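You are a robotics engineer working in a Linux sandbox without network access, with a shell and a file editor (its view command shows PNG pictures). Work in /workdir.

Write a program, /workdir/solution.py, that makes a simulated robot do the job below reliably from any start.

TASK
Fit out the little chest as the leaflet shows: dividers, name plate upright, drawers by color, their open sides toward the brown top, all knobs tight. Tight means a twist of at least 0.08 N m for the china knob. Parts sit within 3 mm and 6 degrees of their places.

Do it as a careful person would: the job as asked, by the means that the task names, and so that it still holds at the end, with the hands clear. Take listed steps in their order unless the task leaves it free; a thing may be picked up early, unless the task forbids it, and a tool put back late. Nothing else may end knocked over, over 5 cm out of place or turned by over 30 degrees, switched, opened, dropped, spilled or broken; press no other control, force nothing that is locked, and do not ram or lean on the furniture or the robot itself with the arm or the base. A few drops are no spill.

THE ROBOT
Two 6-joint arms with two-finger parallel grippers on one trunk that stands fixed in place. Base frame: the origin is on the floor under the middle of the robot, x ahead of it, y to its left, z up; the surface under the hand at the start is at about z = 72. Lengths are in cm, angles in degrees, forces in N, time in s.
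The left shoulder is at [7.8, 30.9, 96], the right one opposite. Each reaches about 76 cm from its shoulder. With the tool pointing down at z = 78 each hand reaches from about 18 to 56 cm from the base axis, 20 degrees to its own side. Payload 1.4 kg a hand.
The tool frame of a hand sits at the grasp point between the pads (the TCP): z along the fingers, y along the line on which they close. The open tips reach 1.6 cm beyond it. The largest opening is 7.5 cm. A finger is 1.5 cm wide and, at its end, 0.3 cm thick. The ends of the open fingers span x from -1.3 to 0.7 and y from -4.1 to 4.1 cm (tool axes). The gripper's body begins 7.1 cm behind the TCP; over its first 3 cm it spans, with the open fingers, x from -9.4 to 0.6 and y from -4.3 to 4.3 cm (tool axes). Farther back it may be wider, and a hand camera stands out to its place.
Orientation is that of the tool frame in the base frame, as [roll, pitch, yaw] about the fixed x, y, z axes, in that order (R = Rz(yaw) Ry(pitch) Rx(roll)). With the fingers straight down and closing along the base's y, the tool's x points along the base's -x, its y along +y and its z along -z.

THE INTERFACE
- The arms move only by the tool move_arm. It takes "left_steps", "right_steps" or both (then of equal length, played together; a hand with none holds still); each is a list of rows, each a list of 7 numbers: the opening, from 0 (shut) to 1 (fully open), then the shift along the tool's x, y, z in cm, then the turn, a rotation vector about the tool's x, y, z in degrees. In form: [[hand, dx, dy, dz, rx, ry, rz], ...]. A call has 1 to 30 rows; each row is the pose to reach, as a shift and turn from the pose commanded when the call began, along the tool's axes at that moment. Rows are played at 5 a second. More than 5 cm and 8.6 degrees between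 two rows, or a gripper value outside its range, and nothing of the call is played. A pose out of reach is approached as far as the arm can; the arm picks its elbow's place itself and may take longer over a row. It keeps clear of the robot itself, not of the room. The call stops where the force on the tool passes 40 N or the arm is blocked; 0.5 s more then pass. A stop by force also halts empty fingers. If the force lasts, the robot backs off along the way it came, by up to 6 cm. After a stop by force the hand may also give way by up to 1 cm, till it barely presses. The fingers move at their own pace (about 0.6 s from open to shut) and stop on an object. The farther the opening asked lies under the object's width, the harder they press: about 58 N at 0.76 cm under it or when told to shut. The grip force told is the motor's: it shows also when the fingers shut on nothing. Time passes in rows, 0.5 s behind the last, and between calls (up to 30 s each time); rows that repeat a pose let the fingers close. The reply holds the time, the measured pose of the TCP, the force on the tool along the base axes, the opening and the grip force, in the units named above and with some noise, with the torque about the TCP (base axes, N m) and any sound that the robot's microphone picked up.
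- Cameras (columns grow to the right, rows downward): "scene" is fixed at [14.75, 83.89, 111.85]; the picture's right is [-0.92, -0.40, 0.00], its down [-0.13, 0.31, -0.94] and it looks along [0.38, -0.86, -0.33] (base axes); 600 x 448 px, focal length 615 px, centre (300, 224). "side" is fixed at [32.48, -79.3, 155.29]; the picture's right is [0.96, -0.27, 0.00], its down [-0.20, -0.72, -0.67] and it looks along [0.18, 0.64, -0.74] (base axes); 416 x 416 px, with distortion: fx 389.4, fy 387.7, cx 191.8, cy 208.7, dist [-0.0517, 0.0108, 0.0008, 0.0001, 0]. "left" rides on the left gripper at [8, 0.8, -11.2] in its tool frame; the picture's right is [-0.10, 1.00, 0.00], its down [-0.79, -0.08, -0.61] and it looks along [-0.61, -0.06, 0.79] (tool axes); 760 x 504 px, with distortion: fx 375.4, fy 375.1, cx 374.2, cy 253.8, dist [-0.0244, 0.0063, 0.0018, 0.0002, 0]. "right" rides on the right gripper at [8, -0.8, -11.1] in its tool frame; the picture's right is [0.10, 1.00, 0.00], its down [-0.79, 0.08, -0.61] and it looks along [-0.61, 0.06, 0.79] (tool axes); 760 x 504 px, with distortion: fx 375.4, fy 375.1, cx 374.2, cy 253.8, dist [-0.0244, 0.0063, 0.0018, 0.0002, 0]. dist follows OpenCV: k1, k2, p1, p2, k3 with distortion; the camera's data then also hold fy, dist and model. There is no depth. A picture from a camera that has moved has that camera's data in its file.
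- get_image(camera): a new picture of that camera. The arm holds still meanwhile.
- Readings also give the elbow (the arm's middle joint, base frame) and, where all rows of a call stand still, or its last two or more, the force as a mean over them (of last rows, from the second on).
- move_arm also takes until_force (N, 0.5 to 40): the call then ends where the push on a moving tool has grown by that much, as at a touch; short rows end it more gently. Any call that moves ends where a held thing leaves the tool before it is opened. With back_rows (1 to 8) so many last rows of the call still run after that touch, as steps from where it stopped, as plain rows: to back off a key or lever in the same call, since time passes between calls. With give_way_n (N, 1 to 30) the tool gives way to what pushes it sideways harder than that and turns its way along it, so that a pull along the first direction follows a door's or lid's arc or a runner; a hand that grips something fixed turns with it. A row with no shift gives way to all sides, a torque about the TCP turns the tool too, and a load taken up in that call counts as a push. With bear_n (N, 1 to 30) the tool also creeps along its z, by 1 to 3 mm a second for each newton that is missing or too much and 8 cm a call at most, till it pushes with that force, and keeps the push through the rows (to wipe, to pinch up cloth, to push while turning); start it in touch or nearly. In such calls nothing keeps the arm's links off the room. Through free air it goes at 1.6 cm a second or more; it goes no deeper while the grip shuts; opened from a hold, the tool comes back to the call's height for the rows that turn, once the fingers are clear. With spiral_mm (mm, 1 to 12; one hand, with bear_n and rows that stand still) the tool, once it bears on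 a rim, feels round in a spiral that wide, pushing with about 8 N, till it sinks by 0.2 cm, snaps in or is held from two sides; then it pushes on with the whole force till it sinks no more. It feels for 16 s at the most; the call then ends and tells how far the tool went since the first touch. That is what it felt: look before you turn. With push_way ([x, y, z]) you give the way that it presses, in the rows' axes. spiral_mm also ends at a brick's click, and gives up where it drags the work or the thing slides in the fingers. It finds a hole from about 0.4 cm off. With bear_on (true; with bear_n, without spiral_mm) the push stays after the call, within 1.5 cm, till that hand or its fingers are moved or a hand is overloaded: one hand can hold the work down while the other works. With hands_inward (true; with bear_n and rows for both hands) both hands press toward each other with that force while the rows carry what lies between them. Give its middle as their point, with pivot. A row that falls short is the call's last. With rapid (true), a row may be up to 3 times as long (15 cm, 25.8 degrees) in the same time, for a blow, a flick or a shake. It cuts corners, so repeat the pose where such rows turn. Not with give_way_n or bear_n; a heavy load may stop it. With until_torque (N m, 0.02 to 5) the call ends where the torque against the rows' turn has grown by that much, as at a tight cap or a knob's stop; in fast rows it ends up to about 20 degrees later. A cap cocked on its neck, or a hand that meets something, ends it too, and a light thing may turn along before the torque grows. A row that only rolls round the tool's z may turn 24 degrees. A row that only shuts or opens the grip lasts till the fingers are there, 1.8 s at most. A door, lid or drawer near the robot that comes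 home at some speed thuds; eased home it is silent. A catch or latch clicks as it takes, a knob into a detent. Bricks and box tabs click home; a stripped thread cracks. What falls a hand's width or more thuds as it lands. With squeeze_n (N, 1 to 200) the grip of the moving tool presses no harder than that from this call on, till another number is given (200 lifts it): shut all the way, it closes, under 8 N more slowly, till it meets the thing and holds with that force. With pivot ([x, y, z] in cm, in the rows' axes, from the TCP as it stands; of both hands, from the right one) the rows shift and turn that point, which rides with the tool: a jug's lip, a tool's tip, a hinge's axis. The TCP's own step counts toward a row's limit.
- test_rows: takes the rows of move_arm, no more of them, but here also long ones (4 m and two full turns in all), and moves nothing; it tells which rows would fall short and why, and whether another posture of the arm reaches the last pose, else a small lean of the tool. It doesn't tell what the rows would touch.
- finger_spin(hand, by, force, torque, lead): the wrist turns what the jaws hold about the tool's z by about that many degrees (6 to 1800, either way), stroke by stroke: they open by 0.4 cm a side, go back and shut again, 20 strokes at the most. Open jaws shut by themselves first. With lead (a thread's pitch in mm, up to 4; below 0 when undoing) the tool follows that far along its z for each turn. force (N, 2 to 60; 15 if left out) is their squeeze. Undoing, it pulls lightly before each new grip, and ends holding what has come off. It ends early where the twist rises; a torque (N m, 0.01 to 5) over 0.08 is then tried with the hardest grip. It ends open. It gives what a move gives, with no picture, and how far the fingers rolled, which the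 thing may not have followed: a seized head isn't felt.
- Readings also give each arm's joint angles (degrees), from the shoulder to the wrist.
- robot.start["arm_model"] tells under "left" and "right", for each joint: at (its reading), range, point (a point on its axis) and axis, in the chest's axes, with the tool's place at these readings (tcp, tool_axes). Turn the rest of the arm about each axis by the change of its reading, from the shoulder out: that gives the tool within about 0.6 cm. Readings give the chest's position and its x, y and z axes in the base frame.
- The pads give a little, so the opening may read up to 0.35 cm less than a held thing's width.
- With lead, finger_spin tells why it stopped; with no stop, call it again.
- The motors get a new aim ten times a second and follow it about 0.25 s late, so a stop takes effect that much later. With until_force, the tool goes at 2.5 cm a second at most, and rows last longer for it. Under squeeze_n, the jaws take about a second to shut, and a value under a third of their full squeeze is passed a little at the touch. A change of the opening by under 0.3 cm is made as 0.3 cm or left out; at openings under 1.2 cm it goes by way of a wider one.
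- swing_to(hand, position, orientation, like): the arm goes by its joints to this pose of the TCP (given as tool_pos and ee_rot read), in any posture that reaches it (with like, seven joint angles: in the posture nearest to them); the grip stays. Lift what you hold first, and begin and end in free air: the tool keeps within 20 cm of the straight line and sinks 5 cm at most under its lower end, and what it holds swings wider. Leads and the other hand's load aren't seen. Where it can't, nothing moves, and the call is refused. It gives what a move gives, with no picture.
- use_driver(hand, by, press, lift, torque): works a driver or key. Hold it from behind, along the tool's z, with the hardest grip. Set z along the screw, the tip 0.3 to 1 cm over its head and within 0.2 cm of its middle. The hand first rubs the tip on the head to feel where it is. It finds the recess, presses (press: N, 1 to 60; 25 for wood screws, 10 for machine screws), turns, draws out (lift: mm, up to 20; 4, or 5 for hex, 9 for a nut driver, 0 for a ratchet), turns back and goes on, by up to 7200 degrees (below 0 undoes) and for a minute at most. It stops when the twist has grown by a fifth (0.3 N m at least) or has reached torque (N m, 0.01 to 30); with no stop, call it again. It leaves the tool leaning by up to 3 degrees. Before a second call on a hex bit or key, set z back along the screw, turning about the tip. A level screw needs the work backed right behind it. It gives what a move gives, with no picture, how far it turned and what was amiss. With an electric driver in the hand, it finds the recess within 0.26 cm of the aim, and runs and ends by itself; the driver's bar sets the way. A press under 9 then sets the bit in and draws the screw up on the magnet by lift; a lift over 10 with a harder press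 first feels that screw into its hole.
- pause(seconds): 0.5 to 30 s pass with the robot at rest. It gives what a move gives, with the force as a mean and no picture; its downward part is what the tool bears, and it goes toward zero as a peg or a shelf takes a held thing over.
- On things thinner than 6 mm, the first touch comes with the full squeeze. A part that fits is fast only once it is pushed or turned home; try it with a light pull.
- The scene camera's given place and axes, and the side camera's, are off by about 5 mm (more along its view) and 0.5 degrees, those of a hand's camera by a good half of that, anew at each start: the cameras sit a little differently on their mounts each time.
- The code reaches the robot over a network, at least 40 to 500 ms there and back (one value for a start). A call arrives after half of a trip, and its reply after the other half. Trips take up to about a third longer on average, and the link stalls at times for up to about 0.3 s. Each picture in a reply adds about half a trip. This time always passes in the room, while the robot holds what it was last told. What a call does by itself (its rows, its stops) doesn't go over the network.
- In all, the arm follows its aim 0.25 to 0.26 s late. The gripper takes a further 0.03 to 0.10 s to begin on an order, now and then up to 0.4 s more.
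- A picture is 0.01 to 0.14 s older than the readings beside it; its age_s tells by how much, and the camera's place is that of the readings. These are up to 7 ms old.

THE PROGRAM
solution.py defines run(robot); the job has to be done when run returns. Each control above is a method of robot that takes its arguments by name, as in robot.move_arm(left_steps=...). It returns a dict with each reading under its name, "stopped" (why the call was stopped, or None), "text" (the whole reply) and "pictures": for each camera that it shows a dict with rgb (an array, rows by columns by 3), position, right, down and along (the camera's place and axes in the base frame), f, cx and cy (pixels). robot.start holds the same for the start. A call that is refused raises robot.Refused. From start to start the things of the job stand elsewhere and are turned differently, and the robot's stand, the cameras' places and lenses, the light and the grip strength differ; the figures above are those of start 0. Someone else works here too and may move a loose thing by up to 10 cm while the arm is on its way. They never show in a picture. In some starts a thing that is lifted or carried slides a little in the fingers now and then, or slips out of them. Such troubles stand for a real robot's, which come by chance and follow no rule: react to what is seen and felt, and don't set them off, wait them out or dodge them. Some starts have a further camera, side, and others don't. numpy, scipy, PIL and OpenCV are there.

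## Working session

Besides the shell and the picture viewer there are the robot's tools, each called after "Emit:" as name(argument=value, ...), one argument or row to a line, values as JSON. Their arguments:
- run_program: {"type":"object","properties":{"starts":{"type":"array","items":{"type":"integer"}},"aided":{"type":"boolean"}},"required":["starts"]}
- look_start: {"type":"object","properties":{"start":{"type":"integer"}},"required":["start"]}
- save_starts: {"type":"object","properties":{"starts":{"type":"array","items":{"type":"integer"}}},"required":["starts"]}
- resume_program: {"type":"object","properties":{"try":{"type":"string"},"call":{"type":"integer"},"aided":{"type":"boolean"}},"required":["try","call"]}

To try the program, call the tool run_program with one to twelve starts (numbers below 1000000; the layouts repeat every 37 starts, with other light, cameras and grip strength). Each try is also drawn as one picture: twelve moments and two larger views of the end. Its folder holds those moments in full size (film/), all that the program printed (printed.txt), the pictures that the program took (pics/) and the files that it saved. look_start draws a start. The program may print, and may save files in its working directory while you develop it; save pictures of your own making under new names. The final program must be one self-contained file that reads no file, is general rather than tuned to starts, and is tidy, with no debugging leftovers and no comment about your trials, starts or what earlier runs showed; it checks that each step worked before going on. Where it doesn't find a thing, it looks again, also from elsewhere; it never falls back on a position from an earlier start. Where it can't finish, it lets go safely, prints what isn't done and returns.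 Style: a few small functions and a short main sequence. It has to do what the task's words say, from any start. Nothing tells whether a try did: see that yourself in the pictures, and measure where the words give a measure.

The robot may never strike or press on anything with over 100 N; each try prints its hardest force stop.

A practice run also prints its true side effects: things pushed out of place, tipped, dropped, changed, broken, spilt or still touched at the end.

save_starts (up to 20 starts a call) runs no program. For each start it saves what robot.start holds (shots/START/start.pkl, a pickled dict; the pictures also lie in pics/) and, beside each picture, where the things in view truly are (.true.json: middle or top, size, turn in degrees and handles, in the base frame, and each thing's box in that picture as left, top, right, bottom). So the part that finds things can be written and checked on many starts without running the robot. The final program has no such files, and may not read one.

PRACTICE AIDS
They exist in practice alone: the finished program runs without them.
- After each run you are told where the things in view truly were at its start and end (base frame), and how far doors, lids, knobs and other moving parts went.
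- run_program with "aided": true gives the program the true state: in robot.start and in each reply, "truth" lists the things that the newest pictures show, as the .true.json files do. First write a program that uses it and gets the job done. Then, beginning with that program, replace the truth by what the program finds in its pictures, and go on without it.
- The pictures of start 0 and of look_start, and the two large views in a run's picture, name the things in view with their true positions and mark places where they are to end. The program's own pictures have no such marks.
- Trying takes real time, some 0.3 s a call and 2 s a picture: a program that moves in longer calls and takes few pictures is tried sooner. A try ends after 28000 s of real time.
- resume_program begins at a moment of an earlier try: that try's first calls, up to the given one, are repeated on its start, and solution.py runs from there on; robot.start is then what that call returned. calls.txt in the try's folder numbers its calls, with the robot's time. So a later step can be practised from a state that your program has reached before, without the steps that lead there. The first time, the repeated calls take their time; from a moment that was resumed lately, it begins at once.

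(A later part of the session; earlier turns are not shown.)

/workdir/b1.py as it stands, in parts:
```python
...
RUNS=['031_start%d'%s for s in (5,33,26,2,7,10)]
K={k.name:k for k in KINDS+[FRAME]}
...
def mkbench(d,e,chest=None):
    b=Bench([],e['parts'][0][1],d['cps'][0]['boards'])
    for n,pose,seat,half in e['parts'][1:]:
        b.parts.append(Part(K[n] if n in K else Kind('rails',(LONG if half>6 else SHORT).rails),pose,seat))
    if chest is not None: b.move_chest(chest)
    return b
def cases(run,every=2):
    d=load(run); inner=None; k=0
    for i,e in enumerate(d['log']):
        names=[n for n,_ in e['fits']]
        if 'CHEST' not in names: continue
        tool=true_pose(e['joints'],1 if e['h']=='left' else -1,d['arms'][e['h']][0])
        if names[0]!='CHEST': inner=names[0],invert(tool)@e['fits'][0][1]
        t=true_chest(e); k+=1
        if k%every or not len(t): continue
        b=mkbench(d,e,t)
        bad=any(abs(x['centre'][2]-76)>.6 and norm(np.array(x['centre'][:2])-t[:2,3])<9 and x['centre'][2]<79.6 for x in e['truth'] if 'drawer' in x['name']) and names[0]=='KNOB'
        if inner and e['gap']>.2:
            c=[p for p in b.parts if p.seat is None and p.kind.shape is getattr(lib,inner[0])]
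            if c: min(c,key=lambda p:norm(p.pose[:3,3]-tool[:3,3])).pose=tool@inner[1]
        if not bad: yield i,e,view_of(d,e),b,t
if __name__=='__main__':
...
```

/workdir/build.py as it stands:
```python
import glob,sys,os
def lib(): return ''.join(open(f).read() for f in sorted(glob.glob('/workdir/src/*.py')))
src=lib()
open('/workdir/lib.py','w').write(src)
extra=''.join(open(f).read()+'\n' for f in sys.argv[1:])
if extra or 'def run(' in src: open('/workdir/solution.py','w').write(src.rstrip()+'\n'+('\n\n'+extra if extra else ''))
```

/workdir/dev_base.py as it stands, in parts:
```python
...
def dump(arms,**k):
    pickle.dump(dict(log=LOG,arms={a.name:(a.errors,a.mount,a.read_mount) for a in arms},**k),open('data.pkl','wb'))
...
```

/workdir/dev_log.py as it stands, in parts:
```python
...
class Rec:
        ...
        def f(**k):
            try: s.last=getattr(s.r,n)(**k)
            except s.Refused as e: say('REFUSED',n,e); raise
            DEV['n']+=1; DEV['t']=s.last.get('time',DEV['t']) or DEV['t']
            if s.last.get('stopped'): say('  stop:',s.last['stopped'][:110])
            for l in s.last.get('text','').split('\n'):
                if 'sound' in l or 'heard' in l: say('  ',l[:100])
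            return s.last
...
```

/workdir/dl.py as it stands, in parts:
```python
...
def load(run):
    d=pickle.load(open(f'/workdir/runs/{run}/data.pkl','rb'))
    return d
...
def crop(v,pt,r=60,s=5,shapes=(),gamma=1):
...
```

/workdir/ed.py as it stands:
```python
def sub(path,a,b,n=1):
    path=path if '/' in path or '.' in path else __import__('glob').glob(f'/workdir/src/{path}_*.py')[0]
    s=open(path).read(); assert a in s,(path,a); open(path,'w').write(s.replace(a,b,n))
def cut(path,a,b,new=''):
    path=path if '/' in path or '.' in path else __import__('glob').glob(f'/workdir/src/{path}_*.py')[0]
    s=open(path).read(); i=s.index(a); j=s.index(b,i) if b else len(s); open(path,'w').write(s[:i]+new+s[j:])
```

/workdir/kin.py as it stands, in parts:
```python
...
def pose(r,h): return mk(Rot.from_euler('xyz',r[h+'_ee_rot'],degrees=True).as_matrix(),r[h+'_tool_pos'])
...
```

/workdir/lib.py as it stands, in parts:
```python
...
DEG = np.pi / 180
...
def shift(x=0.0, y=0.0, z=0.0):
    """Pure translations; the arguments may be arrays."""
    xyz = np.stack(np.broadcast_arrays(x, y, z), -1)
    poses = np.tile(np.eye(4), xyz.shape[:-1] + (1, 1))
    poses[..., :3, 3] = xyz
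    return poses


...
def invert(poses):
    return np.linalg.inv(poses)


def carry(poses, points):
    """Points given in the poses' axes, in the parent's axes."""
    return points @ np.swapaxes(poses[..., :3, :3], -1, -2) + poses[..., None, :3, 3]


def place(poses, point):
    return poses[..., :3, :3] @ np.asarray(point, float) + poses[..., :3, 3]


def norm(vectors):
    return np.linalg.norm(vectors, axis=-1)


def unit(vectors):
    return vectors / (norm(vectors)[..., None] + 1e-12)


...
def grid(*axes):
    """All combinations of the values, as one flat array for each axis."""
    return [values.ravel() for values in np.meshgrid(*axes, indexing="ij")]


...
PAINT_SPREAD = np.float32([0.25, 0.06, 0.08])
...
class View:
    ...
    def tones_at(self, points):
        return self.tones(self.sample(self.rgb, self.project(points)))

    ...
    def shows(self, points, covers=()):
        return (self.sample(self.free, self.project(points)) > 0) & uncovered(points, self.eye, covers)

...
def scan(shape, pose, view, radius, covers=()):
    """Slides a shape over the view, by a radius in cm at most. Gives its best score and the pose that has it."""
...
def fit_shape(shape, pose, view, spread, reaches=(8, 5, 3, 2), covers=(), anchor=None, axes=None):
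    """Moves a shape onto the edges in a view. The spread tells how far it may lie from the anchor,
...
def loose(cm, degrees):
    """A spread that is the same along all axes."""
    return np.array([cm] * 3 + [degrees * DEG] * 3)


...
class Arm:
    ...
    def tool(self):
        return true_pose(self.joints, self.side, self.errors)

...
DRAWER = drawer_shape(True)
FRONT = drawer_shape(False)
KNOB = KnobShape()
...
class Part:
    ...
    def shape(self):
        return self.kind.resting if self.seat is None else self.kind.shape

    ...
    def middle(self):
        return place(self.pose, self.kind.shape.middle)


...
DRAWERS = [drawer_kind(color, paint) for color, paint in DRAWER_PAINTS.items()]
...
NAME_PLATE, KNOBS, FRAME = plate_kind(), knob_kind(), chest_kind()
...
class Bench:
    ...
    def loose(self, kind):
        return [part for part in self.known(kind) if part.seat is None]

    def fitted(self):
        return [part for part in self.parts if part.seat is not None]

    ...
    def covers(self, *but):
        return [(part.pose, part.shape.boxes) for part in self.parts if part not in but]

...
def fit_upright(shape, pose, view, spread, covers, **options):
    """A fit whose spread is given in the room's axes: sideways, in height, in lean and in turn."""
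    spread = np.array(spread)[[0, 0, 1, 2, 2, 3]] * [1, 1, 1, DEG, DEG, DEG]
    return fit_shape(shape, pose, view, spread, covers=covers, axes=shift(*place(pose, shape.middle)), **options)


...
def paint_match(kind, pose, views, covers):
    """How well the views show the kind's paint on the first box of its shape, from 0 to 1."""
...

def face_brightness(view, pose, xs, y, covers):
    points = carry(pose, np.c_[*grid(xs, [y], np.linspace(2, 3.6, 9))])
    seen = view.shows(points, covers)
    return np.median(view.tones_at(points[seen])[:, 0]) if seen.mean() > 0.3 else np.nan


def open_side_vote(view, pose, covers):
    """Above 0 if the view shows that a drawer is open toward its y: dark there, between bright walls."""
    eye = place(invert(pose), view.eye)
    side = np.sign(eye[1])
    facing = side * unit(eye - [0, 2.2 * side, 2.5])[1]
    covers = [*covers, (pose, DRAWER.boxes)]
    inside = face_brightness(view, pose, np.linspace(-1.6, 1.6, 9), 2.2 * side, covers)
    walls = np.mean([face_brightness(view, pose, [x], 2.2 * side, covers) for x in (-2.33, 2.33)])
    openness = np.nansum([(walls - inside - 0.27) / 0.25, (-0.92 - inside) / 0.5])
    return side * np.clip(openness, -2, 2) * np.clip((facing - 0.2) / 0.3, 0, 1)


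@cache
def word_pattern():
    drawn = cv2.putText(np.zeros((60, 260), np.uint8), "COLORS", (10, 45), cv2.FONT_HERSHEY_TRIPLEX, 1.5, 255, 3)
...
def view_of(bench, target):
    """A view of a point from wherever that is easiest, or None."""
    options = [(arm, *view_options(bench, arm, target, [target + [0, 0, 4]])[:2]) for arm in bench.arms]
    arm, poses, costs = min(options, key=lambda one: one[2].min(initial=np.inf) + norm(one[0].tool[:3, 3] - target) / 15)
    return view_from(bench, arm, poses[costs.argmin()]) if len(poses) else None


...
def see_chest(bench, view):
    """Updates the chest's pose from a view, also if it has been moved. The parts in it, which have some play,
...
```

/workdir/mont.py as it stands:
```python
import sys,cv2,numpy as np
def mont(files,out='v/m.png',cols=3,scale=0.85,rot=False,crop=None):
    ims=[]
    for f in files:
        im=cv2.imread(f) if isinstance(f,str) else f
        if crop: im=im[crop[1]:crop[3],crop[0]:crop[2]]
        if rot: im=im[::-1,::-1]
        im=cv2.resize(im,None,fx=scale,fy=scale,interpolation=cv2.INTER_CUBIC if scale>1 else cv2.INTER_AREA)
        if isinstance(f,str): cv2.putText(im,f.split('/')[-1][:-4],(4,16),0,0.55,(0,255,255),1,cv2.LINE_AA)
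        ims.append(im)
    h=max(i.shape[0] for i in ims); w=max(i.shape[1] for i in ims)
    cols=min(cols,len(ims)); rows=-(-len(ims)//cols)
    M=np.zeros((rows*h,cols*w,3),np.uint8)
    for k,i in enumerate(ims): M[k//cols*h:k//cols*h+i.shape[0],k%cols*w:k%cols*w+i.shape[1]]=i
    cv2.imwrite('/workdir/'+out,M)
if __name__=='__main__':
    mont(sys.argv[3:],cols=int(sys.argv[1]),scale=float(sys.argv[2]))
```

```bash
cd /workdir && cat > b5.py <<'E'
import pickle,numpy as np,cv2,warnings
from mont import mont
warnings.simplefilter('ignore')
np.set_printoptions(precision=2,suppress=True,linewidth=200)
rows=pickle.load(open('v/open.pkl','rb'))
z=np.arange(4.2,0,-.1); x=np.arange(-2.55,2.56,.1)
F=[]
for run,i,op,facing,tone,seen,old in rows:
    T=np.where(seen,tone,np.nan)
    zz=(z>.7)&(z<3.7)
    R=T[zz]; ok=np.isfinite(R[:,abs(x)<1.9]).mean()
    st=[np.nanmedian(np.nanmean(R[:,abs(s*x-2.33)<.09],1)-np.nanmean(R[:,abs(s*x-1.9)<.11],1)) for s in (-1,1)]
    bot=np.nanmedian(np.nanmean(T[abs(z-.2)<.11][:,abs(x)<1.9],0)-np.nanmean(T[abs(z-.75)<.11][:,abs(x)<1.9],0))
    I=R[:,abs(x)<2.4]; un=np.nanmedian(np.nanpercentile(I,97,1)-np.nanpercentile(I,10,1))
    F.append([op,facing,ok,*st,bot,un,np.nanmedian(R[:,abs(x)<1.7]),old])
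F=np.array(F)
for lab in (1,0):
    G=F[F[:,0]==lab]; print(G[np.argsort(G[:,6]*(1 if lab else -1))][:16])
E
python b5.py
```

```text
[[ 1.    0.65  1.    0.24  0.07  0.19  0.32 -0.89  0.55]
 [ 1.    0.25  0.97  0.18  0.51  0.12  0.38 -0.79  0.06]
 [ 1.    0.47  1.    0.28  0.22  0.11  0.44 -0.93  1.34]
 [ 1.    0.56  1.    0.18  0.09  0.15  0.44 -0.81 -0.84]
 [ 1.    0.58  1.    0.65  0.37  0.18  0.47 -1.27  2.  ]
 [ 1.    0.53  1.    0.52  0.34  0.29  0.48 -1.23  2.  ]
 [ 1.    0.6   1.    0.57  0.32  0.18  0.48 -1.14  1.65]
 [ 1.    0.46  1.    0.26  0.32  0.19  0.5  -0.69 -0.37]
 [ 1.    0.55  1.    0.61  0.43  0.25  0.59 -1.07  1.72]
 [ 1.    0.56  1.    0.65  0.47  0.25  0.6  -1.48  2.  ]
 [ 1.    0.56  1.    0.43  0.55  0.31  0.6  -1.    1.69]
 [ 1.    0.55  1.    0.43  0.45  0.21  0.61 -1.24  2.  ]
 [ 1.    0.54  1.    0.25  0.62  0.13  0.62 -1.16  2.  ]
 [ 1.    0.38  1.    0.43  0.33  0.18  0.63 -0.91  0.36]
 [ 1.    0.52  1.    0.3   0.21  0.18  0.66 -0.92  0.05]
 [ 1.    0.59  1.    0.61  0.51  0.36  0.66 -0.92  1.74]]
[[ 0.    0.53  1.   -0.08 -0.05 -0.02  0.33 -0.65 -1.57]
 [ 0.    0.52  1.   -0.08 -0.04  0.07  0.28 -0.6  -2.  ]
 [ 0.    0.77  1.   -0.05  0.08  0.06  0.28 -0.16 -2.  ]
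 [ 0.    0.47  1.    0.   -0.1  -0.01  0.25 -0.72 -1.4 ]
 [ 0.    0.62  1.   -0.01  0.06 -0.02  0.24 -0.64 -1.82]
 [ 0.    0.57  1.   -0.02  0.01 -0.23  0.24 -0.54 -2.  ]
 [ 0.    0.59  1.    0.07 -0.04 -0.21  0.22 -0.62 -2.  ]
 [ 0.    0.81  1.    0.02 -0.13 -0.13  0.21 -0.64 -1.66]
 [ 0.    0.44  1.    0.01  0.07  0.06  0.21 -0.48 -1.59]
 [ 0.    0.64  1.    0.02 -0.12 -0.12  0.21 -0.62 -1.72]
 [ 0.    0.64  1.    0.07 -0.04 -0.06  0.21 -0.54 -1.88]
 [ 0.    0.61  1.    0.08 -0.04 -0.13  0.2  -0.44 -2.  ]
 [ 0.    0.48  1.    0.03 -0.07  0.05  0.2  -0.6  -1.8 ]
 [ 0.    0.46  1.   -0.05  0.11  0.06  0.2  -0.25 -1.76]
 [ 0.    0.56  1.    0.06  0.07 -0.13  0.2  -0.59 -1.5 ]
 [ 0.    0.56  1.   -0.07  0.12  0.03  0.2  -0.47 -2.  ]]
```

```bash
cd /workdir && python - <<'E'
from ed import *
cut('60','def face_brightness','@cache','''def open_side_vote(view, pose, covers):
    """Above 0 if the view shows that a drawer is open toward its y: the walls' edges are brighter than the inside."""
    eye = place(invert(pose), view.eye)
    side = np.sign(eye[1])
    facing = side * unit(eye - [0, 2.2 * side, 2.5])[1]
    rim, inside = (carry(pose, np.r_[np.c_[*grid([-x, x], [2.2 * side], np.linspace(0.8, 3.6, 15))],
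                                     np.c_[*grid(np.linspace(-1.8, 1.8, 15), [2.2 * side], [z])]])
                   for x, z in ((2.33, 0.2), (1.85, 0.75)))
    seen = view.shows(rim, [*covers, (pose, DRAWER.boxes)]) & view.shows(inside, covers)
    steps = (view.tones_at(rim) - view.tones_at(inside))[seen, 0]
    return side * np.clip((steps - 0.085).sum() / len(rim) / 0.04, -2, 2) * np.clip((facing - 0.2) / 0.25, 0, 1)


''')
E
python build.py dev_log.py; python b4.py; python - <<'E'
import pickle,numpy as np
np.set_printoptions(precision=1,suppress=True,linewidth=200)
rows=pickle.load(open('/workdir/v/open.pkl','rb'))
for lab in (1,0): print(np.sort([r[6] for r in rows if r[2]==lab]))
E
cat > b6.py <<'E'
# drawer heights in the chest
from b1 import *
R=[]
for run in RUNS[int(sys.argv[1])::2]:
    for i,e,v,b,t in cases(run,1):
        if len(b.fitted())<5 or i%2: continue
        v.white=load.__dict__.setdefault(run,load(run)['white'])[e['h']] if run not in load.__dict__ else load.__dict__[run][e['h']]
        try: see_chest(b,v)
        except Trouble: continue
        for p in b.fitted():
            if p.kind not in DRAWERS: continue
            T=[x for x in e['truth'] if p.kind.name.split()[0] in x['name']]
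            if not T or norm(np.array(T[0]['centre'][:2])-p.middle[:2])>1.5 or norm(v.tool[:2,3]-p.middle[:2])>3: continue
            R.append((run,i,p.kind.name,T[0]['centre'][2]-76,b.chest.pose))
pickle.dump(R,open('v/h%s.pkl'%sys.argv[1],'wb'))
E
sed -i 's/        if not bad: yield/        if not bad or every==1: yield/' b1.py; (OMP_NUM_THREADS=1 python b6.py 0 & OMP_NUM_THREADS=1 python b6.py 1; wait); python -c "
import pickle,numpy as np
R=pickle.load(open('v/h0.pkl','rb'))+pickle.load(open('v/h1.pkl','rb')); print(len(R),np.sort([r[3] for r in R]).round(1))"
```

```text
skew 031_start2 133
skew 031_start2 134
61 34
[0.4 1.4 1.5 2.  2.  2.  2.  2.  2.  2.  2.  2.  2.  2.  2.  2.  2.  2.  2.  2.  2.  2.  2.  2.  2.  2.  2.  2.  2.  2.  2.  2.  2.  2. ]
[-2.  -2.  -2.  -2.  -2.  -2.  -2.  -2.  -2.  -2.  -2.  -2.  -2.  -2.  -2.  -2.  -2.  -2.  -1.8 -1.4 -1.4 -1.2 -1.  -0.8 -0.8 -0.8 -0.6]
176 [-0.1  0.   0.   0.   0.   0.   0.   0.   0.   0.   0.   0.   0.   0.
  0.   0.   0.   0.   0.   0.   0.   0.   0.   0.   0.   0.   0.   0.
  0.   0.   0.   0.   0.   0.   0.   0.   0.   0.   0.   0.   0.   0.
  0.   0.   0.   0.   0.   0.   0.   0.   0.   0.   0.   0.   0.   0.
  0.   0.   0.   0.   0.   0.   0.   0.   0.   0.   0.   0.   0.   0.
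  0.   0.   0.   0.   0.   0.   0.   0.   0.   0.   0.   0.   0.   0.
  0.   0.   0.   0.   0.   0.   0.   0.   0.   0.   0.   0.   0.   0.
  0.   0.   0.   0.   0.   0.   0.   0.   0.   0.   0.   0.   0.   0.
  0.   0.   0.   0.   0.   0.   0.   0.   0.   0.   0.   0.   0.   0.
  0.   0.   0.   0.   0.   0.   0.   0.   0.   0.   0.   0.   0.   0.
  0.   0.   0.   0.   0.   0.   0.   0.   0.   0.   0.   0.   0.   0.
  0.1  0.1  0.3  0.3  0.3  0.3  0.5  0.7  0.8  0.9  1.   1.2  1.3  1.4
  1.5  1.5  1.7  3.1  3.1  3.1  3.1  3.2]
```

```bash
cd /workdir && cat > b7.py <<'E'
from b1 import *
R=pickle.load(open('v/h%s.pkl'%sys.argv[1],'rb')); out=[]; last=None
def share(kind,pose,view,covers):
    P=carry(pose,np.c_[*grid(np.linspace(-2.5,2.5,9),np.linspace(-2.1,2.1,9),[5.17])]); t=view.tones_at(P)[view.shows(P,covers)]
    return np.mean(norm((t-kind.paint)/PAINT_SPREAD)<5.5) if len(t) else 0
for run,i,name,h,chest in R:
    if run!=last: d=load(run); last=run
    e=d['log'][i]; v=view_of(d,e); v.white=d['white'][e['h']]; b=mkbench(d,e,chest)
    p=[p for p in b.fitted() if p.kind.name==name][0]; cov=b.covers(p)
    if e['gap']<2.6 and e['gap']>1.8: cov.append((v.tool@invert(KNOBS.grips[0].pose),KNOB.boxes))
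    spread=np.array([.12,.12,.2,1.5*DEG,1.5*DEG,2*DEG])
    fits=[fit_shape(FRONT,p.pose@shift(z=z),v,spread,(5,3,2),cov) for z in np.arange(0,4.6,.3)]
    A=np.array([[place(invert(p.pose)@f.pose,(0,0,5))[2]-5,f.quality,f.count,f.evidence,share(p.kind,f.pose,v,cov)] for f in fits])
    k=(A[:,3]+.1*A[:,2]*(np.arange(len(A))==0)).argmax(); k2=(A[:,1]*(.5+.5*A[:,4])+.08*(np.arange(len(A))==0)).argmax()
    out.append([h,A[k,0],A[k2,0],A[k,1]])
    if h>.2 or abs(A[k,0]-h)>.35 or abs(A[k2,0]-h)>.35 or A[k,1]<.55: print(run[9:],i,name[:4],'gap%.1f'%e['gap'],'%.1f'%h,A[k],A[k2] if k2!=k else '',A[0] if k else '')
out=np.array(out); o=out[out[:,0]<.05]; print(np.percentile(o[:,1:],[1,5,50,95,99],axis=0).T)
E
(OMP_NUM_THREADS=1 python b7.py 0 >/tmp/a & OMP_NUM_THREADS=1 python b7.py 1 >/tmp/b; wait; cat /tmp/a /tmp/b | sed -E 's/ +/ /g')
```

```text
5 126 gree gap6.1 0.0 [ 0.22 0.52 116.65 12.62 1. ] 
5 214 teal gap0.0 3.2 [ 3.13 0.68 133.76 36.09 0.99] [ 0.01 0.65 98.72 24.26 0.84] [ 0.01 0.65 98.72 24.26 0.84]
5 232 yell gap2.2 0.0 [ 0.39 0.84 158.36 62.41 0.97] 
5 238 gree gap2.1 0.0 [-0.05 0.31 50.38 -4.74 1. ] 
5 240 gree gap2.1 0.0 [ 0.61 0.48 57.59 2.95 1. ] [-0.02 0.27 57.27 -7.39 1. ]
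5 244 gree gap2.1 0.0 [ 0.52 1. 66.29 34.67 1. ] 
26 202 red gap2.2 0.8 [ 0.87 0.77 122.51 44.5 1. ] [ -0. 0.5 117.91 10.96 1. ]
26 236 gree gap2.1 0.0 [ 0.59 0.92 76.51 33.78 1. ] 
26 248 gree gap2.1 0.0 [ 0.7 0.98 78.43 41.03 1. ] [ 0.51 0.86 78.14 31.27 1. ]
7 218 gree gap2.2 0.3 [ 0.41 0.93 73.6 35.93 1. ] 
7 220 gree gap2.2 1.7 [ 0.16 0.67 75.44 19.18 0.87] 
7 222 gree gap2.2 0.3 [ 0.43 0.93 72.96 36.22 1. ] 
7 224 gree gap2.2 1.5 [ 1.76 0.8 101.49 40.01 1. ] [ 0.13 0.36 76.17 -3.89 0.85]
7 226 gree gap2.2 0.5 [ 0.76 0.83 101.84 43.42 1. ] [ 0.36 0.55 76.77 9.44 1. ]
7 280 red gap5.0 0.0 [ 0.69 0.69 131.4 34.4 0.97] [ 0.06 0.57 127.74 20.9 0.96]
[[-0.13 -0.02 0.14 0.49 0.69]
 [-0.13 -0.02 0.14 0.49 0.69]
 [ 0.45 0.64 0.91 1. 1. ]]
33 142 pink gap6.9 0.0 [ 0.36 0.95 126.91 66.2 0.99] 
33 198 yell gap2.2 0.0 [ 0.21 0.42 97.29 0.25 0.49] 
33 200 yell gap2.2 0.0 [-0.02 0.51 71.32 7.6 0.47] 
33 202 yell gap2.2 1.3 [ 1.41 0.43 126.33 3.73 0.62] [ 0.03 0.25 94.61 -14.95 0.48]
33 204 yell gap2.2 0.0 [ 0.04 0.55 74.41 10.72 0.54] 
33 206 yell gap2.2 1.2 [ -0. 0.26 85.85 -11.81 0.49] [ 1.23 0.36 124.56 -4.78 0.62] 
33 210 yell gap2.2 1.4 [ 1.52 0.44 126.83 4.19 0.67] [ -0.02 0.17 94.31 -22.1 0.52]
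33 214 yell gap2.2 1.5 [ 1.58 0.42 127.17 -0.07 0.69] [ -0.01 0.2 95.64 -19.05 0.56]
33 236 gree gap2.1 0.3 [ 0.58 0.78 114.97 41.38 1. ] [ 0.46 0.46 126.31 3.83 1. ]
33 238 gree gap2.1 1.0 [ 1.14 0.87 122.12 56.6 1. ] [ 1.13 0.87 122.04 56.12 1. ] [ 0.01 0.4 100.68 -1. 1. ]
33 240 gree gap2.1 0.9 [ 1.05 0.84 118.5 51.46 1. ] [-0.04 0.56 89.56 14.17 1. ]
33 270 teal gap2.2 3.1 [ 0.04 0.13 142.74 -38.45 0.3 ] 
33 272 teal gap2.2 3.1 [ 0.01 0.14 153.49 -39.58 0.28] 
33 274 teal gap2.2 3.1 [ 0.09 0.19 164.72 -35.22 0.28] 
33 276 teal gap2.2 3.1 [ 0.41 0.21 164.96 -33.49 0.3 ] 
10 190 red gap2.1 0.3 [ 0.47 0.92 106.03 51.28 1. ] 
10 208 yell gap2.1 0.0 [ 0.01 0.67 96.84 24.8 1. ] [ 0.4 0.75 100.43 32.42 1. ] 
10 262 teal gap2.1 0.7 [ 0.8 0.74 128.86 42.22 1. ] [ -0. 0.4 102.43 -1. 1. ]
[[-0.05 0. 0.1 0.27 0.31]
 [-0.05 0.01 0.11 0.28 0.37]
 [ 0.48 0.56 0.85 0.99 0.99]]
```

```bash
cd /workdir && cat > b8.py <<'E'
from b1 import *
import re
from mont import mont
ims=[]
for run in RUNS:
    d=load(run); L=open(f'runs/{run}/printed.txt').read().split('\n')
    for k,l in enumerate(L):
        if ": it isn't where it was" not in l: continue
        name=l.split(':')[0]; c=int(L[k-1].split('/')[0]); i=[i for i,e in enumerate(d['log']) if e['call']>c][0]
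        e=d['log'][i]; v=view_of(d,e); v.white=d['white'][e['h']]; b=mkbench(d,e)
        part=min(b.loose(K[name]),key=lambda p:norm(p.middle-place(v.tool,(0,0,5)))); covers=b.covers(part)
        fits = [fit_upright(part.shape, pose, v, (0.8, 0.15, 4 if part.kind.rails else 1.5, 4), covers) for pose in (part.pose, scan(part.shape, part.pose, v, 1, covers)[1])]
        f=max(fits,key=lambda f:f.evidence)
        print(run[9:],i,name,'sight' in L[k-1],np.array([f.quality,f.count,paint_match(part.kind,f.pose,[v],covers),v.shows(carry(part.pose,part.shape.points),covers).mean()]),(f.pose-part.pose)[:3,3])
        ims.append(crop(v,part.middle,60,2,[(part.shape,f.pose)]))
mont(ims,cols=7,scale=1)
E
python b8.py
```

```text
5 37 long divider False [  0.4  215.79   1.     1.  ] [-0.25 -0.07  0.22]
5 220 knob True [ 0.41 71.87  0.94  1.  ] [-0.07 -0.05  0.  ]
26 122 green drawer False [  0.49 149.91   0.98   1.  ] [0.07 0.16 0.27]
2 186 knob False [ 0.54 54.71  0.98  0.81] [ 0.14 -0.44  0.07]
2 190 knob True [ 0.58 54.32  0.75  0.69] [ 0.09 -0.22  0.07]
2 194 knob True [ 0.5  54.52  0.67  0.7 ] [ 0.08 -0.1   0.18]
2 199 knob False [ 0.54 55.32  0.98  0.81] [ 0.1  -0.4   0.05]
2 203 knob True [ 0.53 55.94  0.72  0.68] [ 0.12 -0.21  0.12]
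2 206 knob False [ 0.55 55.44  0.98  0.88] [-0.03 -0.29  0.05]
2 211 knob False [ 0.57 56.18  0.97  0.81] [ 0.07 -0.47  0.04]Traceback (most recent call last):
  File "/workdir/b8.py", line 9, in <module>
    name=l.split(':')[0]; c=int(L[k-1].split('/')[0]); i=[i for i,e in enumerate(d['log']) if e['call']>c][0]
                            ~~~^^^^^^^^^^^^^^^^^^^^^^
ValueError: invalid literal for int() with base 10: '    raise Trouble("it isn\'t where it was")'
```

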